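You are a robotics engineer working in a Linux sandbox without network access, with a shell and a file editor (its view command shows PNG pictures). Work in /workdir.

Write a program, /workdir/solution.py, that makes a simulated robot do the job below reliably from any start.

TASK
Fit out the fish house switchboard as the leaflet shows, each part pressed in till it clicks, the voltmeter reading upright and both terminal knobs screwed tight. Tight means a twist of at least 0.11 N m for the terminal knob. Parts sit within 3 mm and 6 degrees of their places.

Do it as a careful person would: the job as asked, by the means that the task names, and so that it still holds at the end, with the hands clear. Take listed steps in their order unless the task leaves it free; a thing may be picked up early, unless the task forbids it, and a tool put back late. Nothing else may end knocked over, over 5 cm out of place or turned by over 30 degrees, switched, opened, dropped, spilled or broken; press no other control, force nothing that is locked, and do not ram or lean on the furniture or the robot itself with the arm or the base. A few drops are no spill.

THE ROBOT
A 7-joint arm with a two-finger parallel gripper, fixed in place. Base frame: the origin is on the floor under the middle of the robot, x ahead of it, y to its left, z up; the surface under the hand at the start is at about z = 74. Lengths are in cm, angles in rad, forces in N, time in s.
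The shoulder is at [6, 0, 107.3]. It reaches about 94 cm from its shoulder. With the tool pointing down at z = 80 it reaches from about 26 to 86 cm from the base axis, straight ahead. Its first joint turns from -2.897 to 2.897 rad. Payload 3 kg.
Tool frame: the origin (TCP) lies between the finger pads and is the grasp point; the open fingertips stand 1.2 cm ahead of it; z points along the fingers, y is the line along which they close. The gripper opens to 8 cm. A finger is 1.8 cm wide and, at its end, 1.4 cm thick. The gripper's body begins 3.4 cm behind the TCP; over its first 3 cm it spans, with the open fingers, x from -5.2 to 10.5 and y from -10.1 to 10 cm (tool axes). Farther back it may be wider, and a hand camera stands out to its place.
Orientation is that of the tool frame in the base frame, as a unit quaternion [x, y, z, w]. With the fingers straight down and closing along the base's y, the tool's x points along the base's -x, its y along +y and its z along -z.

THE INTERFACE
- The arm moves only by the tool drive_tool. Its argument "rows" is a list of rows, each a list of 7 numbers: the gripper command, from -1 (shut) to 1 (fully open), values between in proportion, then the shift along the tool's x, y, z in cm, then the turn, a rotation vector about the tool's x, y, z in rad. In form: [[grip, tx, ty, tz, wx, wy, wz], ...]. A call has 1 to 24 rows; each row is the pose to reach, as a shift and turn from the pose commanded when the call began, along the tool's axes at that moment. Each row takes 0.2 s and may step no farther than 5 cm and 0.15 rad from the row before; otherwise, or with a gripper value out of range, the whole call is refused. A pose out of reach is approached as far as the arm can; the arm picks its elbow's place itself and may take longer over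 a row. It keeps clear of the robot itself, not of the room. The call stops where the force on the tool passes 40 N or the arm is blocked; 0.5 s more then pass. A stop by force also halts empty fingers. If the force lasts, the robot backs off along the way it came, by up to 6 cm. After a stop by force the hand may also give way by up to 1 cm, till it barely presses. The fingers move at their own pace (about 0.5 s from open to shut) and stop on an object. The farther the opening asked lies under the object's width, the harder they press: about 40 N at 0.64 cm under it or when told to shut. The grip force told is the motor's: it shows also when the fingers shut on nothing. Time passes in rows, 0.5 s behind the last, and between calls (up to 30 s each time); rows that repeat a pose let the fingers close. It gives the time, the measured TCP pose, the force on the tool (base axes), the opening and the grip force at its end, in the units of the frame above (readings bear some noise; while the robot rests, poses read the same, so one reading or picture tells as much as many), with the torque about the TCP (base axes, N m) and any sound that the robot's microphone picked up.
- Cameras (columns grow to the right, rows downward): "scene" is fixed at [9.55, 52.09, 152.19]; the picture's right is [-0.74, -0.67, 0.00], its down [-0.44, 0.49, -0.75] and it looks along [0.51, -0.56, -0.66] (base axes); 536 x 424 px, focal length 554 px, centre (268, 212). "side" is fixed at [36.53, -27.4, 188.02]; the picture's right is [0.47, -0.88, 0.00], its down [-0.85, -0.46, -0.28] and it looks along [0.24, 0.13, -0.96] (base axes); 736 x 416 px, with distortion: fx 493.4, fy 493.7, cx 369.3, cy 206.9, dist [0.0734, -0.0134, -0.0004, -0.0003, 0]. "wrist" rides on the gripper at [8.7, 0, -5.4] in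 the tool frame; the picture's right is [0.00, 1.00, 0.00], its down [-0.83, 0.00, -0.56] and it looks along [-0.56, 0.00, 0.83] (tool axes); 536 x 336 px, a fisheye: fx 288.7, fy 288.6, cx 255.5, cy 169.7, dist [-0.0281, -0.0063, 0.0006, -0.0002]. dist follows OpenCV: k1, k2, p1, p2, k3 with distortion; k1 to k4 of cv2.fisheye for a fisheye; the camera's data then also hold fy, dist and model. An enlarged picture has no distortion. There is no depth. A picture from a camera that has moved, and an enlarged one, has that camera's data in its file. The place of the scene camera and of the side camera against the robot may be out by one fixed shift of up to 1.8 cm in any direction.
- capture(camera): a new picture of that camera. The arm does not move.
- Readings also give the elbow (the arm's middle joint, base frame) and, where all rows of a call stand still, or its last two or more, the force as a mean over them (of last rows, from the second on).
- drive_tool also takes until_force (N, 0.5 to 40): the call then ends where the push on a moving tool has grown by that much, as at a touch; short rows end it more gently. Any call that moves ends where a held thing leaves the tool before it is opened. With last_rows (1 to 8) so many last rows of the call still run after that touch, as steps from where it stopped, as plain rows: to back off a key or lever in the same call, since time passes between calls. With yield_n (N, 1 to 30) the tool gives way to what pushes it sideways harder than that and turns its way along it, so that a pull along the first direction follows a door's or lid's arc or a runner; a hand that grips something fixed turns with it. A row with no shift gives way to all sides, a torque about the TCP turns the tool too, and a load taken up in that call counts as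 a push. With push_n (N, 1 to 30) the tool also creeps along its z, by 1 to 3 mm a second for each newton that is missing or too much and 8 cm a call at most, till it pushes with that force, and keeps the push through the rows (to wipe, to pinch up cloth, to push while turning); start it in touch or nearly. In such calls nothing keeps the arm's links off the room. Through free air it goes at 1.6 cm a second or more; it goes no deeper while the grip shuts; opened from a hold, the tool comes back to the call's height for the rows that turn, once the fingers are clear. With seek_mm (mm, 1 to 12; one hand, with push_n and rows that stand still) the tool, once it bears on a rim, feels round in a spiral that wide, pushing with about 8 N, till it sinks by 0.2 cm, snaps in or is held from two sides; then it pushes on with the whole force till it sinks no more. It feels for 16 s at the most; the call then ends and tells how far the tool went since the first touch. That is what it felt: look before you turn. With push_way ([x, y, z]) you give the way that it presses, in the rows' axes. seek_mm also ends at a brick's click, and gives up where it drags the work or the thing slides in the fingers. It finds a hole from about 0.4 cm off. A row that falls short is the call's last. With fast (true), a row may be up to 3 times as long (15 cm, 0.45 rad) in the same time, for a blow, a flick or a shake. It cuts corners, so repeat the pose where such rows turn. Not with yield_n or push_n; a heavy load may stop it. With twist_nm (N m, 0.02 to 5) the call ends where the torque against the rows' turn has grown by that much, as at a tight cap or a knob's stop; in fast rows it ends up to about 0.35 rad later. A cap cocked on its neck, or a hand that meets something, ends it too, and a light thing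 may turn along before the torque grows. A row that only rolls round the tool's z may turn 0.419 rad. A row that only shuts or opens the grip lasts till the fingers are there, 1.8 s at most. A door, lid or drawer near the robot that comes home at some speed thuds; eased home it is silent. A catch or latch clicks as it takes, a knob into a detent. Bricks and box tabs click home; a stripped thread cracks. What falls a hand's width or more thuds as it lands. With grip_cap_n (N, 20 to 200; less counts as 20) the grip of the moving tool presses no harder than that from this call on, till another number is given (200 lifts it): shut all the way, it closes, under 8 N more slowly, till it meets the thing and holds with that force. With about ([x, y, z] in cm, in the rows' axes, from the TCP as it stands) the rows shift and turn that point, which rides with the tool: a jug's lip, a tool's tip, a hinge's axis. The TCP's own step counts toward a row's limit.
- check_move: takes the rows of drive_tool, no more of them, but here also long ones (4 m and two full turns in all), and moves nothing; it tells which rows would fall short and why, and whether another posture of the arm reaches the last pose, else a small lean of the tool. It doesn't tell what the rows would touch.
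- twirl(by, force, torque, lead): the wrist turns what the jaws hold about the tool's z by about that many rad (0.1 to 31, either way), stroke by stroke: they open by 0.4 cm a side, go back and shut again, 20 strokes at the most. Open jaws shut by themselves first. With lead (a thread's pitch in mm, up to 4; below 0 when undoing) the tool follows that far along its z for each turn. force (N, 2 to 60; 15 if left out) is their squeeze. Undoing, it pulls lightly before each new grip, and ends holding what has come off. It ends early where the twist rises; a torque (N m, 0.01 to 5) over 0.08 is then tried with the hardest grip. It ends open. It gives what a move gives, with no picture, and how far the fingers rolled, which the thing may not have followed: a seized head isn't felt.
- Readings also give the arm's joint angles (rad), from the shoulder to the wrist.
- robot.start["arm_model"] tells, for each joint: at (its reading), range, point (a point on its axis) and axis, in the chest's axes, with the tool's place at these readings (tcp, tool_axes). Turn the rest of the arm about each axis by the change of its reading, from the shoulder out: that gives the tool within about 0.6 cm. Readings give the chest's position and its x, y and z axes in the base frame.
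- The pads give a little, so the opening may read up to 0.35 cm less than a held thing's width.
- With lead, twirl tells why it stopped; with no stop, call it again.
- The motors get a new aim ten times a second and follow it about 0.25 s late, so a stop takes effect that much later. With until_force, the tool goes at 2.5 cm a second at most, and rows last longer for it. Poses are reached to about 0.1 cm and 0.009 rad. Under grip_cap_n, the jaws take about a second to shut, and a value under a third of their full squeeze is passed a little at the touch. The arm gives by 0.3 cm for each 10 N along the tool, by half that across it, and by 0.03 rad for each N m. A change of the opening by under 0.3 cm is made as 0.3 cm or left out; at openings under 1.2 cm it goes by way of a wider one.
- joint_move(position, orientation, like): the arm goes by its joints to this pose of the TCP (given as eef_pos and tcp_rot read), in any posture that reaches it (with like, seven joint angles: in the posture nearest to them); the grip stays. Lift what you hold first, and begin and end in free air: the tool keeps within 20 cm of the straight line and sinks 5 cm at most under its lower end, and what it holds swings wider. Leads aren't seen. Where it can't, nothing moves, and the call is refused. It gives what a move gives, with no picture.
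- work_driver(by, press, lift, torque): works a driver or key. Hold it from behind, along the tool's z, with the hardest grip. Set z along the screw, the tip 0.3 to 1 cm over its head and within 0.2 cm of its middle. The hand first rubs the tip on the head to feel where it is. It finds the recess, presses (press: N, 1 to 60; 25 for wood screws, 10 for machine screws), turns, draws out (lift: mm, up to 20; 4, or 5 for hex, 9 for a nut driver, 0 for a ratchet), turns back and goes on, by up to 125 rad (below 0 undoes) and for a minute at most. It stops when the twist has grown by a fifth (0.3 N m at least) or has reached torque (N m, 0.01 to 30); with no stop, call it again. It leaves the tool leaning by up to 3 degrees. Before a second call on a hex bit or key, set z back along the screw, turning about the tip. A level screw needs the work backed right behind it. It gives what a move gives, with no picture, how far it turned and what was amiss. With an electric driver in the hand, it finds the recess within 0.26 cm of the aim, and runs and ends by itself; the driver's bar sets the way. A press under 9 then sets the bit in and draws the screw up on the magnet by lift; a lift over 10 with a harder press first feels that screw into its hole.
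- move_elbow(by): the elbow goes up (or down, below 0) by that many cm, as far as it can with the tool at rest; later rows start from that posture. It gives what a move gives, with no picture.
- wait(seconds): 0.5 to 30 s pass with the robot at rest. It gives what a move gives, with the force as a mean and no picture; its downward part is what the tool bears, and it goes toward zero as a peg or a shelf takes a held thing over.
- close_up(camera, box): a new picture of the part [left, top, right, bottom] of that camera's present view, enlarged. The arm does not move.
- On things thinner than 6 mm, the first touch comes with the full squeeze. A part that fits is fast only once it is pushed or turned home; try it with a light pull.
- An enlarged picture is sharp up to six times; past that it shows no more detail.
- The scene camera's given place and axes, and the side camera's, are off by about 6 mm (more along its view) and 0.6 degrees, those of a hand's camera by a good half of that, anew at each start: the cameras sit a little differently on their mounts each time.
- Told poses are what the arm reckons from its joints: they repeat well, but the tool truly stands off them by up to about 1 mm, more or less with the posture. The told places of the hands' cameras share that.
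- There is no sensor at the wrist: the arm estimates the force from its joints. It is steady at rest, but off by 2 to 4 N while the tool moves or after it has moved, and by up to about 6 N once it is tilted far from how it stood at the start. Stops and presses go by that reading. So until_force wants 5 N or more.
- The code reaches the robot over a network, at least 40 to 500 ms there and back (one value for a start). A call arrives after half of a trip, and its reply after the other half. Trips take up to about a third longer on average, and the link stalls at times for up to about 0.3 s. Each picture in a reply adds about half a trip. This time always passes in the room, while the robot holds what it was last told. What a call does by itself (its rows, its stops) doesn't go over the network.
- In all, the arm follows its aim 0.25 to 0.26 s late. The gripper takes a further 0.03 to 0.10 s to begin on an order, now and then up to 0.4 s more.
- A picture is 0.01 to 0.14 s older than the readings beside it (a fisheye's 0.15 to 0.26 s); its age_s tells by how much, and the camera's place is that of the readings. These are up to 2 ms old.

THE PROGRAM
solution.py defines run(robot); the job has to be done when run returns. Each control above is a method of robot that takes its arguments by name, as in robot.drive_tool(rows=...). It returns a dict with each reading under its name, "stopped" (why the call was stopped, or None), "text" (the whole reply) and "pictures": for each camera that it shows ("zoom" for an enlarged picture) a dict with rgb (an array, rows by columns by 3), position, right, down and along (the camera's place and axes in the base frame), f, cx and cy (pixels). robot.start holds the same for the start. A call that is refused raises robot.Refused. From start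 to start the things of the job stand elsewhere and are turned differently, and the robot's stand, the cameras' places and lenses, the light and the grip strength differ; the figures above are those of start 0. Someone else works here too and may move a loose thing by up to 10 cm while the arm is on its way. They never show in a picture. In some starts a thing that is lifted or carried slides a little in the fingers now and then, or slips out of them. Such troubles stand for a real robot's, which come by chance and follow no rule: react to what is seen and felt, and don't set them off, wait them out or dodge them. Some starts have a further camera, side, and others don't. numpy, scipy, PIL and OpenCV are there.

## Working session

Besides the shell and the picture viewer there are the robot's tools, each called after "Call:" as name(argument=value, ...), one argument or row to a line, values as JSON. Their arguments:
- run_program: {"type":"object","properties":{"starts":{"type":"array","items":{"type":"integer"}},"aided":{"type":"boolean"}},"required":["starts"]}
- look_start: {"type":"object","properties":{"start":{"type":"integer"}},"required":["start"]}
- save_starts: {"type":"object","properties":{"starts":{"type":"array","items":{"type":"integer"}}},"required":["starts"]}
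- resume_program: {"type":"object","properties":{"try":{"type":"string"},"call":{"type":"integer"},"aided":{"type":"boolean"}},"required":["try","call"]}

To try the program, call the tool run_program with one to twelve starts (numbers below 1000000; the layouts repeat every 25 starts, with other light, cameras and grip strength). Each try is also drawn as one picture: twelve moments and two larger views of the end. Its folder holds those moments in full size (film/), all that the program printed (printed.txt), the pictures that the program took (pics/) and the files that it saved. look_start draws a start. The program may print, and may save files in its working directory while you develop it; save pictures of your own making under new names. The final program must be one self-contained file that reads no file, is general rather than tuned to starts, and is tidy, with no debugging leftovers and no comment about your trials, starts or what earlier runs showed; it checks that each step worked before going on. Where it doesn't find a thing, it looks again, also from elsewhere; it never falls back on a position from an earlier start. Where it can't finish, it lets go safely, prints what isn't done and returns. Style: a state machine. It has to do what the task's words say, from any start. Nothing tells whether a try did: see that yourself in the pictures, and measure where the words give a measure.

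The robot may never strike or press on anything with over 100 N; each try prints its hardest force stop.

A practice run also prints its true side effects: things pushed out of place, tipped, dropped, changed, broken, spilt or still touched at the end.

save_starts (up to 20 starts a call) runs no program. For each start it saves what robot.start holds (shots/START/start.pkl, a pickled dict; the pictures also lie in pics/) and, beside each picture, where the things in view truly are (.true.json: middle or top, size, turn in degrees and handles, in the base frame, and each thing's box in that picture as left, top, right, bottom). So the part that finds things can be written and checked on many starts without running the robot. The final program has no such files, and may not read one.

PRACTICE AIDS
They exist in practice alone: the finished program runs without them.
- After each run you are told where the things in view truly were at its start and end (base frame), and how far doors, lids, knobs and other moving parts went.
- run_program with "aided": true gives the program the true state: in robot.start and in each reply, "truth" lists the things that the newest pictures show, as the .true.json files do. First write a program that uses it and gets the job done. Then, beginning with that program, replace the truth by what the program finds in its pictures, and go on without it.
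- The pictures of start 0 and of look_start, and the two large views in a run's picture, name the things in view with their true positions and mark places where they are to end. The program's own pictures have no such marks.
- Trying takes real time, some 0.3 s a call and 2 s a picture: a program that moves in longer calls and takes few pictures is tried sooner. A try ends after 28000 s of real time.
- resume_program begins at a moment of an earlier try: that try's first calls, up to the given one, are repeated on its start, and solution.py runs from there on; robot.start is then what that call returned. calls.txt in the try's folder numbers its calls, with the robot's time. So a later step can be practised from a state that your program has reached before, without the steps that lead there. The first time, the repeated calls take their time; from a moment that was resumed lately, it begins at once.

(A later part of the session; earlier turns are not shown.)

```bash
cd /workdir; cat src/i_scout.py src/j_job.py
```

```text
# ---------------------------------------------------------------- keeping track of the parts

NEAR_SPOTS = [(0, 12), (33, 10), (33, -20), (0, -20), (-33, -20), (-33, 10)]
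ALL_SPOTS = [(x * side, y) for y, side in ((15, 1), (-7, -1), (-27, 1)) for x in (-44, -22, 0, 22, 44)]


class Scout:
    """Keeps what is known of the room in step with what the camera sees."""

    def __init__(self, hand, room):
        self.hand, self.room = hand, room
        self.leads, self.dismissed = [], []

    def wanted(self):
        return Counter(kind for kind, _ in STEPS[len(self.room.fitted):])

    def missing(self):
        return self.wanted() - Counter(part.kind for part in self.room.loose)

    def knows_all(self):
        return not self.missing() and self.room.leaflet is not None and self.room.rack is not None

    def solids_near(self, point, but=None):
        known = self.room.fixtures() + [solid for part in self.room.loose if part is not but for solid in part.hull]
        return [solid for solid in known if not solid.is_print and np.linalg.norm(solid.middle - point) < solid.radius + 9]

    def next_lead(self):
        """The next point that is worth a look, and from how far."""
        while self.leads:
            point, distance, is_patch = self.leads.pop(0)
            known = [part.middle for part in self.room.loose] + self.dismissed
            if not is_patch or all(np.linalg.norm((point - other)[:2]) > 3 for other in known):
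                return point, distance
        return None

    def plan_search(self, spots, distance):
        self.dismissed = []
        self.leads += [(self.room.on_bench(*spot), distance, False) for spot in spots]

    def look_round(self, point):
        self.dismissed = []
        self.leads.insert(0, (np.r_[point[:2], self.room.bench], 30, False))

    def find_fixtures(self, view):
        room = self.room
        if room.leaflet is None:
            room.leaflet = find_leaflet(view, room)
        guess = find_rack(view, room) if room.rack is None else None
        if guess is not None:
            rack, fit = refine(RACK, [self.hand.look(guess[:3, 3], 9)], guess, on_a_level(0.5, 3), 0.4,
                               blockers=lambda _: room.fixtures())
            room.rack = rack if fit.support > 0.6 else None

    def take_stock(self):
        """From one wide picture, forgets the parts that have gone and takes a close look at each new patch."""
        room, view = self.room, self.hand.look()
        self.find_fixtures(view)
        looked, foreign = foreign_pixels(view, room)
        for part in list(room.loose):
            shadow = view.shadow_of(part.solids)
            if shadow.any() and looked[shadow].mean() > 0.9 and foreign[shadow].mean() < 0.12:
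                room.loose.remove(part)
        tried = []
        while self.missing():
            known = view.shadow_of(solid for part in room.loose for solid in part.solids)
            patches = [(middle, radius) for middle, radius
                       in blobs(view, foreign & ~ndimage.binary_dilation(known, iterations=4), room.bench + 1)
                       if radius < 9 and all(np.linalg.norm(middle - other) > 1 for other in tried)
                       and sum(np.linalg.norm(middle - other) < 2 for other in self.dismissed) < 2]
            if not patches:
                return
            middle, radius = patches[0]
            tried.append(middle)
            if not in_plain_view(view, middle, radius):
                self.leads.append((middle, 28, True))
            elif not self.identify(self.hand.look(middle, max(3, radius + 1.5)), middle, 0.7 * radius, room.bench):
                self.dismissed.append(middle)

    def identify(self, view, middle, reach, level):
        part = recognise(view, middle, max(reach, 1.5), level, self.wanted(), self.solids_near(middle))
        if part is None or any(np.linalg.norm(part.middle - other.middle) < 1 for other in self.room.loose):
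            return None
        self.room.loose.append(part)
        return part

    def look_again(self, part):
        """Takes a close look at a part's place, and returns the part that is there now, or None."""
        view = self.hand.look(part.middle, part.kind.radius + 1.5)
        in_slot = part.kind.family == "fuse" and part.slant < 25
        spread = [0.1, 0.1, 0.15, 0.08, 0.08, 0.05] if in_slot else on_a_level(0.3, 10)
        found, support = settle(view, part.kind, part.pose, spread, 0.3, self.solids_near(part.middle, part))
        self.room.loose.remove(part)
        if support > 0.72:
            self.room.loose.append(Part(part.kind, found))
            return self.room.loose[-1]
        return self.identify(view, part.middle, 1.5, self.room.bench + RACK_HEIGHT if in_slot else part.floor)


# ---------------------------------------------------------------- the job

BENCH_HEIGHT = 74.0
FIRST_VIEW, FIRST_BEARINGS = leaning((37, 0, BENCH_HEIGHT + 32), 180, 10), (0, -40, 40, -20, 20)
CALIBRATION_VIEWS = ((-14, 180, 50), (14, 180, 0), (14, 90, 0), (-14, 90, 50))
JOURNEYS_A_STEP, SEARCHES_A_STEP = 14, 3
TOUCH, KNOB_TWIST, THREAD_PITCH = 10.0, 0.17, 1.0
SLOT_OFFSETS = [(0, y) for y in (0, 0.07, -0.07, 0.14, -0.14, 0.22, -0.22)] + [
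    (x, y) for y in (0, 0.09, -0.09) for x in (0.12, -0.12)] + [(0, 0.31), (0, -0.31)]
SEAT_OFFSETS = [(0, 0)] + [tuple(r * turn(Z, yaw)[:2, 0]) for r in (0.16, 0.32) for yaw in (0, 180, 90, 270, 45, 225, 135, 315)]


class State(Enum):
    FIND_BOARD = auto()
    CALIBRATE = auto()
    SURVEY = auto()
    CHOOSE = auto()
    APPROACH = auto()
    GRASP = auto()
    CARRY = auto()
    SET_DOWN = auto()
    STAND_IN_RACK = auto()
    ALIGN = auto()
    INSERT = auto()
    PRESS = auto()
    SCREW = auto()
    CHECK = auto()
    PUT_BACK = auto()
    RECOVER = auto()
    FINISH = auto()
    DONE = auto()


class Job:
    """The state machine. Each state has a method of its name, which returns the next state."""

    def __init__(self, robot):
        self.robot, self.hand = robot, Hand(robot)
        self.room = self.pilot = self.planner = self.scout = None
        self.bearings = list(FIRST_BEARINGS)
        self.transfer = self.held = self.seated = None
        self.journeys = self.searches = 0

    def run(self, state=State.FIND_BOARD):
        while state is not State.DONE:
            try:
                state = getattr(self, state.name.lower())()
            except self.robot.Refused:
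                state = State.DONE if state is State.FINISH else State.RECOVER
        for kind, _ in STEPS[len(self.room.fitted) if self.room else 0:]:
            print("Not fitted:", kind.name)

    @property
    def kind(self):
        return self.transfer.part.kind

    @property
    def load(self):
        return Blocks(moved(self.kind.hull, self.held))

    def holding(self):
        return self.held is not None and self.hand.opening > 0.2

    def travel(self, goals):
        """Goes to the first of the poses to which there is a way, and tells whether the hand arrived."""
        hand, world, load = self.hand, self.room.obstacles(), None if self.held is None else self.load
        shunned = self.room.holes() if load and self.kind.family in ("fuse", "knob") else None
        for goal in goals[:4]:
            stops = self.pilot.route(goal, world, load, shunned)
            if stops:
                up, over = stops[0][0], stops[-1][0]
                return ((up[2, 3] <= hand.aim[2, 3] or hand.glide_to(up))
                        and all(hand.swing_to(*stop) for stop in stops[1:])
                        and (over[2, 3] <= goal[2, 3] or hand.glide_to(goal)))
        return False

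    def let_go(self, opening):
        """Takes the push off the part, opens the jaws and rises clear."""
        hand = self.hand
        hand.ease()
        hand.set_jaws(opening)
        self.held = None
        hand.move(raised(hand.aim, self.kind.top + 1.5))

    # ---- getting to know the room

    def find_board(self):
        hand = self.hand
        if not self.bearings:
            return State.FINISH
        aloft = pose(hand.arm.shoulder * (1, 1, 0)) @ turn(Z, self.bearings.pop(0)) @ FIRST_VIEW
        hand.swing_to(aloft, hand.arm.solve(aloft)[0][0])
        view = hand.look()
        hand.lens.seating, hand.lens.gains = np.eye(4), bench_balance(view.raw)
        board = find_board(view, BENCH_HEIGHT)
        if board is None:
            return State.FIND_BOARD
        self.room = Room(board)
        self.pilot, self.scout = Pilot(hand, self.room), Scout(hand, self.room)
        self.planner = Planner(self.pilot)
        return State.CALIBRATE

    def calibrate(self):
        hand, room, views = self.hand, self.room, []
        for x, facing, tilt in CALIBRATION_VIEWS:
            target = apply(room.board, (x, 0, 0))
            if self.travel(self.pilot.viewpoints(target, 24, facing, [tilt])):
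                views.append(hand.look(apply(room.board, (x / 2, 0, 0)), 17))
        if len(views) < 3 or min(calibrate(hand.lens, room, views, reach, 0.5) for reach in (1.2, 0.3)) < 0.7:
            self.room = None
            return State.FIND_BOARD
        hand.lens.gains = np.median([bench_balance(view.raw) for view in views], 0)
        self.scout.plan_search(NEAR_SPOTS, 36)
        return State.SURVEY

    def survey(self):
        scout = self.scout
        if scout.knows_all():
            scout.leads = []
            return State.CHOOSE
        lead = scout.next_lead()
        if lead is None:
            if self.searches >= SEARCHES_A_STEP:
                return State.CHOOSE
            self.searches += 1
            scout.plan_search(ALL_SPOTS, 24 + 4 * self.searches)
            return State.SURVEY
        self.hand.command_jaws(FULL_OPENING)
        if self.travel(self.pilot.viewpoints(*lead, facing=180 if self.room.leaflet is None else None)):
            scout.take_stock()
        return State.SURVEY

    # ---- taking a part

    def choose(self):
        room = self.room
        if len(room.fitted) == len(STEPS) or self.journeys >= JOURNEYS_A_STEP or room.rack is None:
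            return State.FINISH
        kind, seat = STEPS[len(room.fitted)]
        self.journeys += 1
        self.transfer = self.planner.next_journey([part for part in room.loose if part.kind is kind], room.board @ seat)
        if self.transfer:
            return State.APPROACH
        if self.searches >= SEARCHES_A_STEP:
            return State.FINISH
        room.loose.clear()
        self.searches += 1
        self.scout.plan_search(NEAR_SPOTS, 32)
        return State.SURVEY

    def approach(self):
        """Hovers over the part and makes sure that it is still as the plan has it."""
        transfer = self.transfer
        planned, grasp = transfer.part, transfer.grasp
        self.hand.command_jaws(grasp.opening)
        if not self.travel(self.pilot.hover(grasp.tool[None])):
            return self.shun_grasp()
        part = self.scout.look_again(planned)
        if part is None:
            self.scout.look_round(planned.middle)
            return State.SURVEY
        change = part.pose @ inverse(planned.pose)
        if (part.kind is not planned.kind or np.linalg.norm(part.middle - planned.middle) > 0.6
                or np.linalg.norm(as_six(change)[3:]) > 0.1):
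            return State.CHOOSE
        transfer.part, grasp.tool = part, change @ grasp.tool
        return State.GRASP

    def grasp(self):
        hand, part, grasp = self.hand, self.transfer.part, self.transfer.grasp
        feels_floor = FINGER_BLOCKS.lowest(grasp.tool[None])[0] < part.floor + 0.1
        if not (hand.glide_to(self.pilot.hover(grasp.tool[None])[0])
                and hand.glide_to(raised(grasp.tool, 0.25 * feels_floor), 1.0, until_force=TOUCH)):
            return self.shun_grasp()
        floor_error = 0.0
        if feels_floor:
            hand.feel_down(grasp.tool[2, 3] - 0.65, 0.45)
            floor_error = hand.pose[2, 3] - grasp.tool[2, 3]
            if abs(floor_error) > 0.2:
                return self.shun_grasp()
            hand.move(raised(grasp.tool, floor_error + 0.02))
        hand.set_jaws(0)
        if hand.opening < 0.25 or (grasp.width and not -0.4 < hand.opening - grasp.width < 0.15):
            hand.set_jaws(grasp.opening)
            return self.shun_grasp()
        self.held = centred(inverse(hand.pose) @ raised(part.pose, floor_error), part.kind, grasp.width)
        self.room.loose.remove(part)
        return State.CARRY

    def shun_grasp(self):
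        """Backs off from a grasp that didn't work out, and has its surroundings looked at anew."""
        self.planner.failed.append(self.transfer.grasp.tool)
        self.hand.move(self.pilot.hover(self.hand.aim[None])[0])
        if self.transfer.part in self.room.loose:
            self.room.loose.remove(self.transfer.part)
        self.scout.look_round(self.transfer.part.middle)
        return State.SURVEY

    def carry(self):
        hand, transfer = self.hand, self.transfer
        hand.move(self.pilot.hover(hand.aim[None], self.load)[0])
        tool = transfer.goal @ inverse(self.held)
        over = self.pilot.hover(tool[None], self.load) if transfer.onto == "bench" else [raised(tool, self.kind.entry + 0.9)]
        arrived = self.holding() and self.travel(over)
        if not self.holding():
            return State.RECOVER
        if not arrived:
            return State.PUT_BACK
        return {"bench": State.SET_DOWN, "rack": State.STAND_IN_RACK, "board": State.ALIGN}[transfer.onto]

    # ---- putting it down

    def set_down(self):
        hand, transfer = self.hand, self.transfer
        tool = transfer.goal @ inverse(self.held)
        if not hand.move(raised(tool, 0.3), 1.0, until_force=TOUCH):
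            hand.feel_down(tool[2, 3] - 0.9, 0.55)
        if not self.holding():
            return State.RECOVER
        if hand.pose[2, 3] > tool[2, 3] + 1.2:
            self.planner.taken.append(transfer.goal[:3, 3])
            return State.PUT_BACK
        self.let_go(transfer.grasp.opening)
        self.room.loose.append(Part(self.kind, transfer.goal))
        return State.CHOOSE

    def put_back(self):
        """Picks a free spot of the bench for a part that can't go where it was meant to."""
        self.journeys += 1
        self.hand.move(self.pilot.hover(self.hand.aim[None], self.load)[0])
        transfer = self.planner.putting_back(self.transfer, self.held)
        if transfer is None or self.journeys > JOURNEYS_A_STEP + 3:
            return State.RECOVER
        self.transfer = transfer
        return State.CARRY

    def probe(self, tool, offsets):
        """Lowers the part at one offset after another, and tells whether it sank in instead of bearing on a rim."""
        hand, kind = self.hand, self.kind
        for offset in offsets:
            trial = pose(self.transfer.goal[:3, :2] @ offset) @ tool
            clear = raised(trial, kind.entry + 0.3)
            rising = [raised(hand.aim, max(0, clear[2, 3] - hand.aim[2, 3]))]
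            hand.drive(rising + [clear] * 2 + straight(clear, raised(trial, kind.entry - 0.5), 0.2))
            if not self.holding():
                break
            if hand.pose[2, 3] - tool[2, 3] < kind.entry - 0.06:
                hand.sink(tool[2, 3] + kind.catch + 0.08)
            if hand.pose[2, 3] - tool[2, 3] < kind.catch + min(0.3, (kind.entry - kind.catch) / 2):
                return True
        return False

    def stand_in_rack(self):
        self.hand.look(self.transfer.goal[:3, 3], 5)
        if not self.probe(self.transfer.goal @ inverse(self.held), SLOT_OFFSETS):
            return State.PUT_BACK if self.holding() else State.RECOVER
        self.let_go(self.transfer.grasp.opening)
        self.room.loose.append(Part(self.kind, self.transfer.goal))
        return State.CHOOSE

    # ---- fitting it

    def align(self):
        """Measures, in one picture, how the part sits in the jaws and where its seat is."""
        hand, kind, transfer = self.hand, self.kind, self.transfer
        view = hand.look(apply(hand.aim @ self.held, (0, 0, -0.5 - kind.depth / 2)), kind.radius + 2)
        held, support = seen_in_hand(view, kind, self.held)
        if support > 0.5:
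            self.held = held
        elif kind is not COVER:
            return State.PUT_BACK
        in_the_way = moved(kind.solids, view.tool @ self.held) + [s for part in self.room.fitted for s in part.hull]
        spot = apply(inverse(self.room.board), transfer.goal[:3, 3])
        board, fit = refine(BOARD, [view], self.room.board, [0.07, 0.07, 0.04, 0.001, 0.001, 0.002], 0.15,
                            middle=spot, blockers=lambda _: in_the_way)
        goal = board @ inverse(self.room.board) @ transfer.goal if fit.support > 0.5 else transfer.goal
        self.seated = goal @ inverse(self.held)
        if self.pilot.hand_gaps(raised(self.seated, 0.45)[None], hand.opening, self.room.obstacles())[0] < 0.05:
            return State.PUT_BACK
        return State.INSERT

    def insert(self):
        self.hand.clicked = False
        if not self.probe(self.seated, SEAT_OFFSETS):
            return State.PUT_BACK if self.holding() else State.RECOVER
        return State.SCREW if self.kind.family == "knob" else State.PRESS

    def press(self):
        if not self.hand.press():
            return State.PUT_BACK
        self.let_go(self.transfer.grasp.width + RELEASE)
        return State.CHECK

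    def screw(self):
        hand = self.hand
        hand.move(raised(hand.aim, hand.pose[2, 3] - hand.aim[2, 3] - 0.15))
        for _ in range(6):
            reason = hand.twirl(KNOB_TWIST, THREAD_PITCH)
            if reason and "torque" in reason:
                self.let_go(self.transfer.grasp.opening)
                return State.CHECK
        self.let_go(self.transfer.grasp.opening)
        self.scout.look_round(self.transfer.goal[:3, 3])
        return State.SURVEY

    def check(self):
        self.room.fitted.append(Part(self.kind, self.transfer.goal))
        self.journeys = self.searches = 0
        self.planner.failed.clear()
        return State.CHOOSE

    # ---- when things go wrong, and at the end

    def recover(self):
        """Lays down what the hand may hold, and has the part looked for round the hand."""
        hand = self.hand
        self.journeys += 1
        if self.room is None:
            return State.FIND_BOARD
        hand.aim = hand.pose
        if self.holding():
            hand.move(raised(hand.aim, self.room.bench - self.load.lowest(hand.aim[None])[0] - 0.5), 0.5, until_force=TOUCH)
            self.let_go(self.transfer.grasp.opening)
        self.held = None
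        self.scout.look_round(hand.pose[:3, 3])
        return State.SURVEY if self.journeys < JOURNEYS_A_STEP else State.FINISH

    def finish(self):
        self.hand.command_jaws(FULL_OPENING)
        if self.room:
            self.travel(self.pilot.viewpoints(self.room.on_bench(0, -16), 36))
        return State.DONE


def run(robot):
    Job(robot).run()
```

```bash
cd /workdir; cat exp/dev.py; cat tmp/lib.py tmp/plansim.py tmp/lg.sh tmp/pv.py tmp/ed.py; ls runs exp tmp
```

```text
# ================= dev harness =================
import pickle, time, io, traceback, os
np.set_printoptions(precision=2,suppress=True,linewidth=200)
LOG=[]; DEV={'calls':0,'pics':0,'views':[],'t':0}
def log(*a):
    s=' '.join(str(x) for x in a); LOG.append(s)
    with open('log.txt','a') as f: f.write(s+'\n')
class Pk(pickle.Pickler):
    def persistent_id(s,o):
        if isinstance(o,Kind): return ('kind',KINDS.index(o))
        if isinstance(o,Spy): return ('robot',0)
        if isinstance(o,type) and globals().get(o.__name__) is o and o.__module__==Job.__module__: return ('cls',o.__name__)
def unpk(path,robot):
    class U(pickle.Unpickler):
        def persistent_load(s,p): return KINDS[p[1]] if p[0]=='kind' else robot if p[0]=='robot' else globals()[p[1]]
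    return U(open(path,'rb')).load()
class Spy:
    def __init__(s,r): s.r=r; s.start=r.start; s.Refused=r.Refused
    def __getattr__(s,n):
        def call(**k):
            try: r=getattr(s.r,n)(**k)
            except s.r.Refused as e: log('   REFUSED',n,e,str(k)[:300]); raise
            DEV['calls']+=1; DEV['t']=r.get('time_s',DEV['t'])
            if 'truth' in r: DEV['truth']=r['truth']
            if n=='drive_tool': DEV['last']='%d%s'%(len(k['rows']),'u' if 'until_force' in k else '')
            return r
        return call
def wrap(cls,name,after):
    old=getattr(cls,name) if cls else globals()[name]
    def new(*a,**k):
        out=old(*a,**k); after(out,*a,**k); return out
    if cls: setattr(cls,name,new)
    else: globals()[name]=new
_drive=Hand.drive
def drive(h,path,**o):
    path=list(path); out=_drive(h,path,**o); r=h.reply
    log('   c%d t%.0f rows %s'%(DEV['calls'],r['time_s'],DEV.get('last')),'at',h.pose[:3,3],'err',h.pose[:3,3]-path[-1][:3,3],'%.1f'%np.degrees(np.linalg.norm(as_six(inverse(path[-1])@h.pose)[3:])),'F',h.force,'w',h.opening,*(['M',np.array(r['ft_torque'])] if h.force[2]>8 else []),r.get('heard',''),'STOP '+out if out else '')
    return out
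Hand.drive=drive
def _look(v,h,*a,**k):
    DEV['views'].append((DEV['calls'],None,v.f,v.centre,v.told,v.opening,h.lens.seating,h.lens.gains)); v.n=DEV['pics']; DEV['pics']+=1
    log('   c%d look v%d'%(DEV['calls'],v.n),*a)
wrap(Hand,'look',_look)
wrap(Hand,'twirl',lambda o,h,*a: log('   c%d twirl'%DEV['calls'],h.pose[:3,3],o,{k:v for k,v in h.reply.items() if k in('fingers rolled','strokes','heard','ft_torque')}))
def pdesc(p): return None if p is None else '%s %s sl%.0f y%.0f'%(p.kind.name,p.middle,p.slant,heading(p.pose[:3,2] if 20<p.slant<160 else p.pose[:3,0]))
wrap(None,'recognise',lambda o,v,m,*a: log('    recognise at',m,'->',pdesc(o)))
wrap(None,'calibrate',lambda o,l,room,*a: log('    cal',as_six(l.seating)*[1,1,1,57,57,57],room.board[:3,3],round(heading(room.board[:3,0]),2),round(o,2)))
wrap(None,'find_leaflet',lambda o,v,room: log('    leaflet',None if o is None else ((inverse(room.board)@o)[:3,3],round(heading((inverse(room.board)@o)[:3,0]),1))))
def _settle(o,v,k,g,*a): DEV['settle']=o[1]
wrap(None,'settle',_settle)
wrap(Scout,'look_again',lambda o,s,p: log('    look_again',pdesc(p),'->',pdesc(o),'%.2f'%DEV['settle']))
wrap(None,'seen_in_hand',lambda o,v,k,h: log('    in hand',apply(o[0],k.middle)-apply(h,k.middle),np.degrees(as_six(o[0]@inverse(h))[3:]),'%.2f'%o[1]))
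def _refine(o,solids,views,g,*a,**k):
    if solids is BOARD or solids is RACK: log('    %s fit'%('board' if solids is BOARD else 'rack'),o[1].values[:3],'%.2f'%np.degrees(o[1].values[5]),'%.2f len %.0f'%(o[1].support,o[1].length),o[0][:3,3])
wrap(None,'refine',_refine)
wrap(Pilot,'route',lambda o,p,g,*a: o is None and log('    NO ROUTE to',g[:3,3]))
def _probe(o,j,tool,offs): log('    probe ->',o,(inverse(j.transfer.goal)[:3,:3]@(j.hand.pose-tool)[:3,3]))
wrap(Job,'probe',_probe)
def _swing(o,h,t,q): log('   c%d t%.0f swing'%(DEV['calls'],h.reply['time_s']),'at',h.pose[:3,3],'err',h.pose[:3,3]-t[:3,3],'q',h.joints.round(1),'dq %.2f'%np.abs(q-h.joints).max(),'w',h.opening,h.reply.get('heard',''),h.reply['stopped'] or '')
wrap(Hand,'swing_to',_swing)
def _press(o,j): log('    press ->',o.name)
wrap(Job,'press',_press)
TRAIL=[]
class Stop(Exception): pass
def spy_state(st):
    name=st.name.lower(); old=getattr(Job,name)
    def new(j):
        if st in (State.CHOOSE,State.SURVEY) or st in SAVE_AT:
            r=j.hand.reply; j.hand.reply={k:v for k,v in r.items() if k!='pictures'}
            with open('st_%04d_%s.pkl'%(DEV['calls'],name),'wb') as f: Pk(f).dump((j,st.name))
            pickle.dump(DEV['views'],open('views.pkl','wb'))
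        if st is State.CHOOSE and len(j.room.fitted)>=STOP_AFTER: raise Stop
        log('%s c%d t%.0f cpu%.0f'%(st.name,DEV['calls'],DEV['t'],time.process_time()))
        out=old(j)
        if st is State.CHOOSE and j.transfer and out is State.APPROACH:
            t=j.transfer; log('  >>',len(j.room.fitted),pdesc(t.part),'->',t.onto,t.goal[:3,3],'tilt %.0f'%np.degrees(np.arcsin(t.grasp.tool[2,0])),'width',t.grasp.width)
        if st is State.CHECK: TRAIL.append('[%d]'%len(j.room.fitted))
        if st is State.CARRY: TRAIL.append(j.transfer.onto[:2])
        if out in (State.PUT_BACK,State.RECOVER,State.FINISH) or (out is State.SURVEY and st not in (State.SURVEY,State.CALIBRATE)): TRAIL.append('%s>%s@%d'%(st.name,out.name,DEV['calls']))
        return out
    setattr(Job,name,new)
SAVE_AT=(State.ALIGN,State.APPROACH,State.SCREW); STOP_AFTER=99; FIRST=0; RESUME=None
for st in State:
    if st is not State.DONE: spy_state(st)
def run(robot):
    spy=Spy(robot); t0=time.time()
    STEPS[:]=STEPS[FIRST:]+STEPS[:FIRST]
    try:
        if RESUME:
            job,st=unpk(RESUME,spy); DEV['calls']=int(RESUME.split('st_')[-1][:4]); job.run(State[st])
        else: Job(spy).run()
    except Stop: pass
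    except Exception: print(traceback.format_exc()); log(traceback.format_exc())
    pickle.dump(DEV['views'],open('views.pkl','wb'))
    print(' '.join(TRAIL)); print('calls',DEV['calls'],'pics',DEV['pics'],'t',DEV['t'],'cpu %.0f real %.0f'%(time.process_time(),time.time()-t0))
import pickle,sys,glob,time,json
sys.path.insert(0,'/workdir/tmp')
from mont import mont
from truths import truth
for f in sorted(glob.glob('/workdir/src/*.py')): exec(compile(open(f).read(),f,'exec'))
np.set_printoptions(precision=2,suppress=True,linewidth=200)
PAL={'wood':(90,130,170),'red':(0,0,255),'orange':(0,128,255),'yellow':(0,255,255),'green':(0,200,0),'blue':(255,0,0),'dark':(0,0,0),'pale':(255,255,255)}
def toneimg(t): return (t@np.array([PAL[k] for k in TONES])).astype(np.uint8)
def draw(view,solids,T,im=None,col=(0,255,0),sp=0.1):
    im=view.raw[:,:,::-1].copy() if im is None else im
    P,_,_=outline(solids,apply(inverse(T),view.eye),sp)
    for q in view.project(apply(T,P)):
        if np.abs(q).max()<2000: cv2.circle(im,tuple((q*16).astype(int)),8,col,-1,cv2.LINE_AA,4)
    return im
def mkview(rec,lens):
    name,raw,f,centre,told,opening=rec[:6]
    v=View(dict(rgb=raw,f=f,cx=centre[0]+.5,cy=centre[1]+.5,right=told[:3,0],down=told[:3,1],along=told[:3,2],position=told[:3,3]),lens,opening); v.name=name; return v
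def load(path):
    D=pickle.load(open(path,'rb')); L=Lens(D['seating'],D['gains']); D['lens']=L; D['V']=[mkview(r,L) for r in D['views']]; return D
def loadrun(d,name='survey.pkl'):
    D=pickle.load(open(f'{d}/{name}','rb')); L=Lens(D['seating'],D['gains']); D['lens']=L
    files=sorted(glob.glob(f'{d}/pics/*zoom*.png'),key=lambda f:int(f.split('/')[-1].split('_')[0])); assert len(files)==len(D['views']),(len(files),len(D['views']))
    D['V']=[mkview((r[0],cv2.imread(f)[:,:,::-1].copy(),*r[2:]),L) for r,f in zip(D['views'],files)]
    D['room']=Room(D['board'],D['leaflet'],D['rack']); return D
class Rb: Refused=Exception
def state(path):
    class U(pickle.Unpickler):
        def persistent_load(s,p): return KINDS[p[1]] if p[0]=='kind' else None if p[0]=='robot' else globals()[p[1]]
    return U(open(path,'rb')).load()[0]
def state_at(d,call):
    return state([f for f in sorted(glob.glob(d+'/st_*.pkl')) if int(f.split('st_')[-1][:4])<=call][-1])
def picfiles(d): return sorted(glob.glob(f'{d}/pics/*zoom*.png'),key=lambda f:int(f.split('/')[-1].split('_')[0]))
def runview(d,n):
    V=pickle.load(open(d+'/views.pkl','rb')); r=V[n]; F=picfiles(d)
    return mkview((r[0],cv2.imread(F[n+len(F)-len(V)])[:,:,::-1].copy(),*r[2:6]),Lens(r[6],r[7]))
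def sheet(ims,cols=4,w=380,out='/workdir/tmp/a.png'):
    ims=[cv2.resize(i,(w,w*i.shape[0]//i.shape[1]),interpolation=cv2.INTER_AREA) for i in ims]; ims+=[ims[0]*0]*(-len(ims)%cols)
    cv2.imwrite(out,np.vstack([np.hstack(ims[i:i+cols]) for i in range(0,len(ims),cols)]))
def rundir(a): return sorted(glob.glob('/workdir/runs/*'+a))[-1] if '_' in a else sorted(glob.glob('/workdir/runs/*_start'+a))[-1]
from lib import *
B=pickle.load(open('/workdir/tmp/boards2.pkl','rb'))
ST=Counter()
class FH:
    def __init__(s,st): s.arm=Kinematics(st); s.aim=leaning((45,0,100),180,10); s.joints=s.arm.solve(s.aim)[0][0]; s.opening=8; s.asked=0
def layout(s,rng):
    b=B[s].copy(); room=Room(b,None,b@pose((27,-9,-2.4))); fu=[FUSES[c] for c in FUSE_COLOURS]; ro=list(ROCKERS.values())
    for t in truth(s):
        n=t['name']; k={'flat fuse':lambda:fu.pop(0),'rocker switch':lambda:ro.pop(0),'fuse cover':lambda:COVER,'cube relay':lambda:RELAY,'voltmeter':lambda:VOLTMETER,'usb charger':lambda:CHARGER,'power outlet':lambda:OUTLET,'dome lamp':lambda:LAMP}[n]()
        r=k.rests[t['tilt']>20]; yaw=t['yaw'] if t['tilt']<20 else t['yaw']+(-90 if n=='flat fuse' else 180)-heading(r[:3,2])
        room.loose.append(Part(k,pose((*t['centre'][:2],74))@turn(Z,yaw)@r))
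    for p in room.loose:
        BB=Blocks(moved(BOARD,b)+moved(RACK,room.rack))
        while BB.gaps_to(Blocks(p.kind.hull),p.pose[None])[0]<2.0:
            q=apply(inverse(b),p.middle); q2=q-(27,-9,0)
            if abs(q2[0])<9 and abs(q2[1])<6.5: d=unit(q2*(1/6.4**2,1/3.6**2,0))
            else: d=X*np.sign(q[0]) if abs(q[0])-15>abs(q[1])-9.5 else Y*np.sign(q[1])
            p.pose=pose(0.3*b[:3,:3]@d)@p.pose
    for y in range(16,28):
        room.leaflet=b@pose((-2,y,-4.2)); L=Blocks(moved(LEAFLET+EASEL,room.leaflet))
        if min(L.gaps_to(Blocks(p.kind.hull),p.pose[None])[0] for p in room.loose)>1.5: break
    need=[k for k,_ in STEPS]
    for p in room.loose: need.remove(p.kind)
    for k in need:
        while True:
            P=pose(room.on_bench(rng.uniform(0,42),rng.uniform(-30,20)))@turn(Z,rng.uniform(0,360))@k.rests[k.family in('fuse','relay','rocker') or k is LAMP]
            if room.obstacles().gaps_to(Blocks(k.hull),P[None])[0]>1.5 and np.linalg.norm(P[:2,3]-(6,0))<86: break
        room.loose.append(Part(k,P))
    return room
def sim(s,room,verbose=False):
    h=FH(pickle.load(open(f'/workdir/shots/{s%25}/start.pkl','rb'))); pi=Pilot(h,room); pl=Planner(pi); log=[]; t0=time.process_time(); tmax=0
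    def go(T,world,load=None):
        p=pi.route(T,world,load)
        if p is None: log.append("NOROUTE")
        else: ST[(len(p),int(p[0][0][2,3]>h.aim[2,3]),int(p[-1][0][2,3]>T[2,3]))]+=1
        h.aim=T; h.joints=h.arm.solve(T)[0][0]
    for k,(kind,seat) in enumerate(STEPS):
        seat=room.board@seat; w=''
        for n in range(9):
            t1=time.process_time(); parts=[p for p in room.loose if p.kind is kind]
            plans=[t for t in (pl.plan(p,seat) for p in parts) if t]; c=''
            if plans: t=min(plans,key=lambda t:t.to_follow*20+t.cost)
            else: t=pl.clearing(parts,seat); c='C'
            tmax=max(tmax,time.process_time()-t1)
            if not t: log.append(f'FAIL {kind.name} {[(apply(inverse(room.board),p.middle)[:2].round(),round(np.linalg.norm(p.middle[:2]-(6,0)))) for p in parts]}'); room.loose.remove(parts[0]); break
            tilt=angle_between(t.grasp.tool[:3,2],-Z); w+=c+t.onto[:2]+('%d'%round(tilt) if tilt>1 else '')+('~' if t.grasp.width is None else '')+'.'
            h.opening=t.grasp.opening; go(pi.hover(t.grasp.tool[None])[0],room.obstacles()); h.aim=t.grasp.tool
            room.loose.remove(t.part); load=Blocks(moved(t.part.kind.hull,t.held)); T=t.goal@inverse(t.held); h.opening=t.grasp.width or t.grasp.opening-1.3
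            go(raised(T,t.part.kind.entry+1.5) if t.onto!='bench' else pi.hover(T[None],load)[0],room.obstacles(),load); h.aim=pi.hover(raised(T,3)[None])[0]
            (room.fitted if t.onto=='board' else room.loose).append(Part(t.part.kind,t.goal))
            if t.onto=='board': break
        else: log.append('LOOP')
        log.append(w)
    print(s,'n=%d cpu %.0f max %.1f'%(sum(w.count('.') for w in log if 'FAIL' not in w),time.process_time()-t0,tmax),' '.join(log),flush=True)
if __name__=='__main__':
    for s in map(int,sys.argv[1:]): sim(s,layout(s,np.random.default_rng(s)))
    print(ST)
# lg.sh RUN from to : log lines between two call numbers
d=$(ls -d /workdir/runs/*$1 | tail -1)
awk -v a=$2 -v b=$3 '{ if (match($0,/ c[0-9]+ /)) c=substr($0,RSTART+2,RLENGTH-3)+0 } c>=a && c<=b' $d/log.txt | grep -v "^[A-Z_]* c[0-9]* t" | sed 's/  */ /g; s/stopped in row//; s/(the readings are.*//' | cut -c1-${4:-190}
from lib import *
d=rundir(sys.argv[1]); ims=[]
for n in map(int,sys.argv[2:]):
    im=runview(d,n).raw[:,:,::-1].copy(); cv2.putText(im,str(n),(5,30),0,1,(0,255,255),2); ims.append(im)
sheet(ims,min(4,len(ims)),380 if len(ims)>2 else 536)
def sub(path, a, b, new):
    path='/workdir/'+path; s=open(path).read(); i=s.index(a); j=s.index(b,i) if b else len(s); open(path,'w').write(s[:i]+new+s[j:])
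def rep(path, a, new):
    path='/workdir/'+path; s=open(path).read(); assert s.count(a)==1,(a,s.count(a)); open(path,'w').write(s.replace(a,new))
exp:
base.py
base2.py
dev.py
e1.py
e10.py
e11.py
e12.py
e13.py
e14.py
e2.py
e3.py
e4.py
e5.py
e6.py
e7.py
e8.py
e9.py

runs:
003_start0
004_start0
005_start0
006_start0
007_start6
008_start0
009_start1
009_start2
010_start0
011_start0
012_start0
013_start0
014_start21
014_start23
014_start4
015_start0
016_start0
016_start1
016_start2
016_start3
017_start0
018_start0
018_start1
019_start1
020_start1
021_start1
022_start1
022_start19
022_start5
022_start8
023_start5
024_start19

tmp:
a.png
b.png
board0.pkl
boards.pkl
boards2.pkl
dev.sh
dims.py
ed.py
ev.py
ik0.py
lg.sh
lib.py
m0.png
m1.png
m2.png
mb.py
meas.py
mk.sh
mont.py
mp.py
o0.txt
o1.txt
plansim.py
pv.py
px.pkl
rec0.pkl
rec1.pkl
show.py
stats.py
t.py
t1.py
t2.py
t3.py
t4.py
t5.py
tri.py
truths.py
```

```bash
cd /workdir; grep -h "in hand" runs/018*/log.txt runs/022*/log.txt | sed 's/  */ /g' | head -60; grep -n ">>\|left the tool\|in hand\|PUT_BACK\|RECOVER" runs/022_start5/log.txt | sed 's/  */ /g' | cut -c1-170 | head -50
```

```text
 in hand [ 0. -0.01 0.01] [ 0.02 0.47 -0. ] 0.69
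 in hand [-0. -0.01 -0.01] [ 0.01 0.63 -0.01] 0.68
 in hand [-0.01 -0.01 0.04] [ 0.03 0.49 -0.01] 0.82
 in hand [ 0.02 -0.01 -0.01] [ 0.03 -0.23 -0.01] 0.92
 in hand [ 0.01 -0. 0.02] [0.01 0.1 0.01] 1.00
 in hand [-0. -0. 0.03] [ 0.01 0.05 -0. ] 0.72
 in hand [-0. 0.02 -0. ] [-0.05 0.65 0.03] 0.87
 in hand [ 0. -0.01 -0. ] [ 0.03 -0.26 -0.02] 0.76
 in hand [-0.02 -0. 0.03] [0.02 0.49 0.01] 1.00
 in hand [ 0.09 -0.03 -0.02] [-0.04 0.12 -0.29] 0.86
 in hand [ 0. -0.03 0.06] [ 0.01 -0.23 0.03] 0.99
 in hand [-0.05 -0.03 0.06] [ 0.01 0.01 -0.23] 0.99
 in hand [ 0.06 -0.04 0.03] [0.08 0.03 0.11] 0.97
 in hand [-0.04 -0.03 -0. ] [-0.35 -0.2 -0.91] 0.99
 in hand [ 0.05 -0.05 -0.01] [ 0.62 0.68 -2.9 ] 0.98
 in hand [-0. -0.01 0.01] [-0.52 -0.33 2.6 ] 0.98
 in hand [ 0.03 -0.03 -0.01] [-0.17 -0.02 1.02] 0.98
 in hand [ 0.04 -0.04 0.01] [ 0.47 0.08 -1.84] 0.98
 in hand [ 0.03 -0.05 -0.02] [ 0.75 -0.1 -2.56] 0.98
 in hand [ 0.06 -0.04 -0.05] [ 0.18 -0.27 0.09] 0.87
 in hand [ 0.02 -0.03 -0.03] [-0.59 -0.17 2.05] 0.94
 in hand [ 0. -0.04 0.05] [ 0.02 0.12 -1.3 ] 0.97
 in hand [ 0.03 -0.03 0. ] [-0.08 -0.26 2.03] 0.95
 in hand [ 0.01 -0.02 -0.01] [-0.52 -0.16 1.58] 0.97
 in hand [-0.03 -0.03 0.01] [ 0.06 -0.08 1.58] 0.95
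 in hand [ 0.06 -0.03 0.01] [-0.13 0.01 0.18] 0.92
 in hand [ 0.01 -0.04 0.02] [-0.27 -0.12 -0.4 ] 0.99
 in hand [ 0.02 -0.04 0.02] [-0.1 0.54 -0.43] 0.99
 in hand [-0. -0.04 0.01] [ 0.09 -0.34 -0.5 ] 0.97
 in hand [-0.01 -0.04 0. ] [-0.38 1.05 -0.2 ] 0.95
 in hand [-0.07 -0.04 0.02] [-0.24 0.42 -0.01] 0.94
 in hand [ 0.02 -0.04 0.02] [-0.02 0.48 -0.14] 0.94
 in hand [ 0.06 -0.04 0. ] [ 0.03 0.09 -0.16] 0.91
 in hand [ 0.04 -0.04 -0.02] [-0.07 0. -0.07] 0.94
 in hand [-0.02 -0.04 0. ] [-0.03 -0.11 -0.12] 0.92
 in hand [ 0.03 -0.04 0.01] [-0.07 -0.13 -0.13] 0.93
 in hand [ 0.01 -0.06 -0.03] [-0.05 -0.22 -0.36] 0.93
 in hand [ 0.09 -0.03 -0.02] [-0.31 -0.16 -0.01] 0.97
 in hand [ 0.06 -0.05 -0.02] [-0.23 0.51 -1.13] 0.99
 in hand [ 0.07 -0.06 -0.11] [ 0.29 -0.55 -2.59] 0.89
 in hand [-0.07 -0.02 0.02] [-0.11 -0.05 -0.3 ] 0.93
 in hand [-0. -0.04 0.02] [ 0.21 -0.01 -0.2 ] 0.99
 in hand [ 0.03 -0.03 -0.01] [-0.05 0.45 -0.18] 0.97
 in hand [ 0.04 -0.03 -0.03] [-0.05 -0.32 -0.56] 0.96
 in hand [ 0.05 -0.03 0.26] [-0.05 0.81 -0.05] 0.95
 in hand [-0.02 -0.03 -0.04] [ 0.09 2.03 -0.15] 0.24
 in hand [-0.02 -0.03 0.03] [-0.08 0.05 -0.19] 0.91
 in hand [ 0.05 -0.03 0.04] [ 0.06 -0.08 -0.3 ] 0.98
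 in hand [ 0.02 -0.03 0.01] [-0.02 0.35 0.3 ] 0.99
 in hand [ 0.03 -0.03 0.03] [-0.03 -0.24 -0.4 ] 0.92
 in hand [ 0.01 -0.03 0.05] [-0.02 0.62 -0.09] 0.98
 in hand [-0.01 -0.02 0.06] [-0.03 0.78 -0.11] 0.95
 in hand [ 0.05 -0.02 0.02] [ 0.05 0.16 -0.07] 0.93
 in hand [ 0.09 -0.02 0.04] [-0. 0.13 -0.03] 0.91
 in hand [ 0.05 -0.02 0.04] [-0.01 0.37 -0.01] 0.90
 in hand [ 0.07 -0.02 0.01] [-0.13 0. 0. ] 0.90
 in hand [ 0.04 -0.02 0.03] [-0. -0.28 -0.04] 0.92
 in hand [ 0.09 -0.03 0.03] [ 0.09 0.04 -0.08] 0.92
 in hand [ 0.04 -0.02 0.04] [ 0.07 0.04 -0.07] 0.90
 in hand [ 0.05 -0.02 0.04] [ 0.02 0.09 -0.07] 0.89
75: >> 0 voltmeter [48.62 26.07 75.77] sl0 y-6 -> board [69.77 29.53 78.36] tilt 0 width 3.6
92: in hand [-0.07 -0.02 0.02] [-0.11 -0.05 -0.3 ] 0.93
110: >> 1 USB charger [61.6 40.76 75.75] sl0 y55 -> board [69.77 23.83 78.36] tilt -0 width 3.6
118: >> 1 USB charger [61.59 40.84 75.76] sl0 y-128 -> board [69.77 23.83 78.36] tilt -0 width 3.6
124: >> 1 USB charger [61.59 40.85 75.76] sl0 y52 -> board [69.77 23.83 78.36] tilt -0 width 3.6
140: in hand [-0. -0.04 0.02] [ 0.21 -0.01 -0.2 ] 0.99
159: >> 2 power outlet [73.29 57.58 75.75] sl0 y-2 -> bench [58.96 46.02 76.52] tilt 44 width 3.6
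180: >> 2 power outlet [58.96 46.02 75.72] sl0 y-2 -> board [69.78 18.13 78.37] tilt -0 width 3.6
198: in hand [ 0.03 -0.03 -0.01] [-0.05 0.45 -0.18] 0.97
217: >> 3 lamp [73.12 43.1 75.69] sl81 y-53 -> bench [59.11 45.82 75.7 ] tilt 0 width 3.6
238: >> 3 lamp [58.96 46.02 75.66] sl81 y-53 -> bench [58.96 46.02 76.52] tilt -15 width 3.6
262: >> 3 lamp [58.96 46.02 76.27] sl0 y-53 -> board [63.98 18.13 78.35] tilt 0 width 3.6
280: in hand [ 0.04 -0.03 -0.03] [-0.05 -0.32 -0.56] 0.96
298: >> 4 relay [38.77 37.77 75.36] sl90 y-171 -> bench [35.66 38.09 75.27] tilt 0 width 2.8
317: >> 4 relay [34.97 37.99 75.27] sl90 y-171 -> bench [34.97 37.99 74.97] tilt 52 width 2.8
340: >> 4 relay [34.97 37.99 75.67] sl0 y-171 -> board [63.96 29.53 79.54] tilt 0 width 2.8
358: in hand [ 0.05 -0.03 0.26] [-0.05 0.81 -0.05] 0.95
376: >> 5 relay [71.41 49.29 75.35] sl90 y-91 -> bench [38.99 30.69 75.28] tilt -15 width 2.8
396: >> 5 relay [38.98 29.99 75.28] sl90 y-91 -> bench [38.98 29.99 74.98] tilt 52 width 2.8
408: c280 t354 rows 2 at [38.92 28.58 80.81] err [-0.01 0.01 -0.02] 0.1 F [-1.7 2.5 -1. ] w 0.0 STOP stopped in row 2: the held thing left the tool; the commanded pose is
409:RECOVER c280 t354 cpu40
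418: >> 5 relay [39.07 29.7 75.36] sl90 y-92 -> bench [38.98 29.99 74.98] tilt 52 width 2.8
432:RECOVER c294 t371 cpu42
444: >> 5 relay [39.09 29.72 75.36] sl90 y-92 -> bench [38.98 29.99 74.98] tilt 52 width 2.8
458:RECOVER c311 t395 cpu43
470: >> 5 relay [39.12 29.8 75.36] sl90 y-93 -> bench [38.98 29.99 74.98] tilt 52 width 2.8
484:RECOVER c328 t419 cpu44
496: >> 5 relay [39.1 29.88 75.36] sl90 y-93 -> bench [39.02 26.69 75.29] tilt 15 width 2.8
511: >> 5 relay [39.14 37.98 75.36] sl90 y-90 -> bench [39.67 37.99 75.28] tilt 0 width 2.8
531: >> 5 relay [38.97 37.99 75.28] sl90 y180 -> bench [38.96 41.99 74.97] tilt 52 width 2.8
554: >> 5 relay [38.96 41.99 75.67] sl0 y180 -> board [63.97 23.83 79.55] tilt 0 width 2.8
572: in hand [-0.02 -0.03 -0.04] [ 0.09 2.03 -0.15] 0.24
573:PUT_BACK c390 t501 cpu49
580:PUT_BACK c394 t508 cpu49
587:PUT_BACK c398 t514 cpu49
594:PUT_BACK c402 t520 cpu49
601:PUT_BACK c406 t526 cpu49
603:RECOVER c407 t527 cpu49
```

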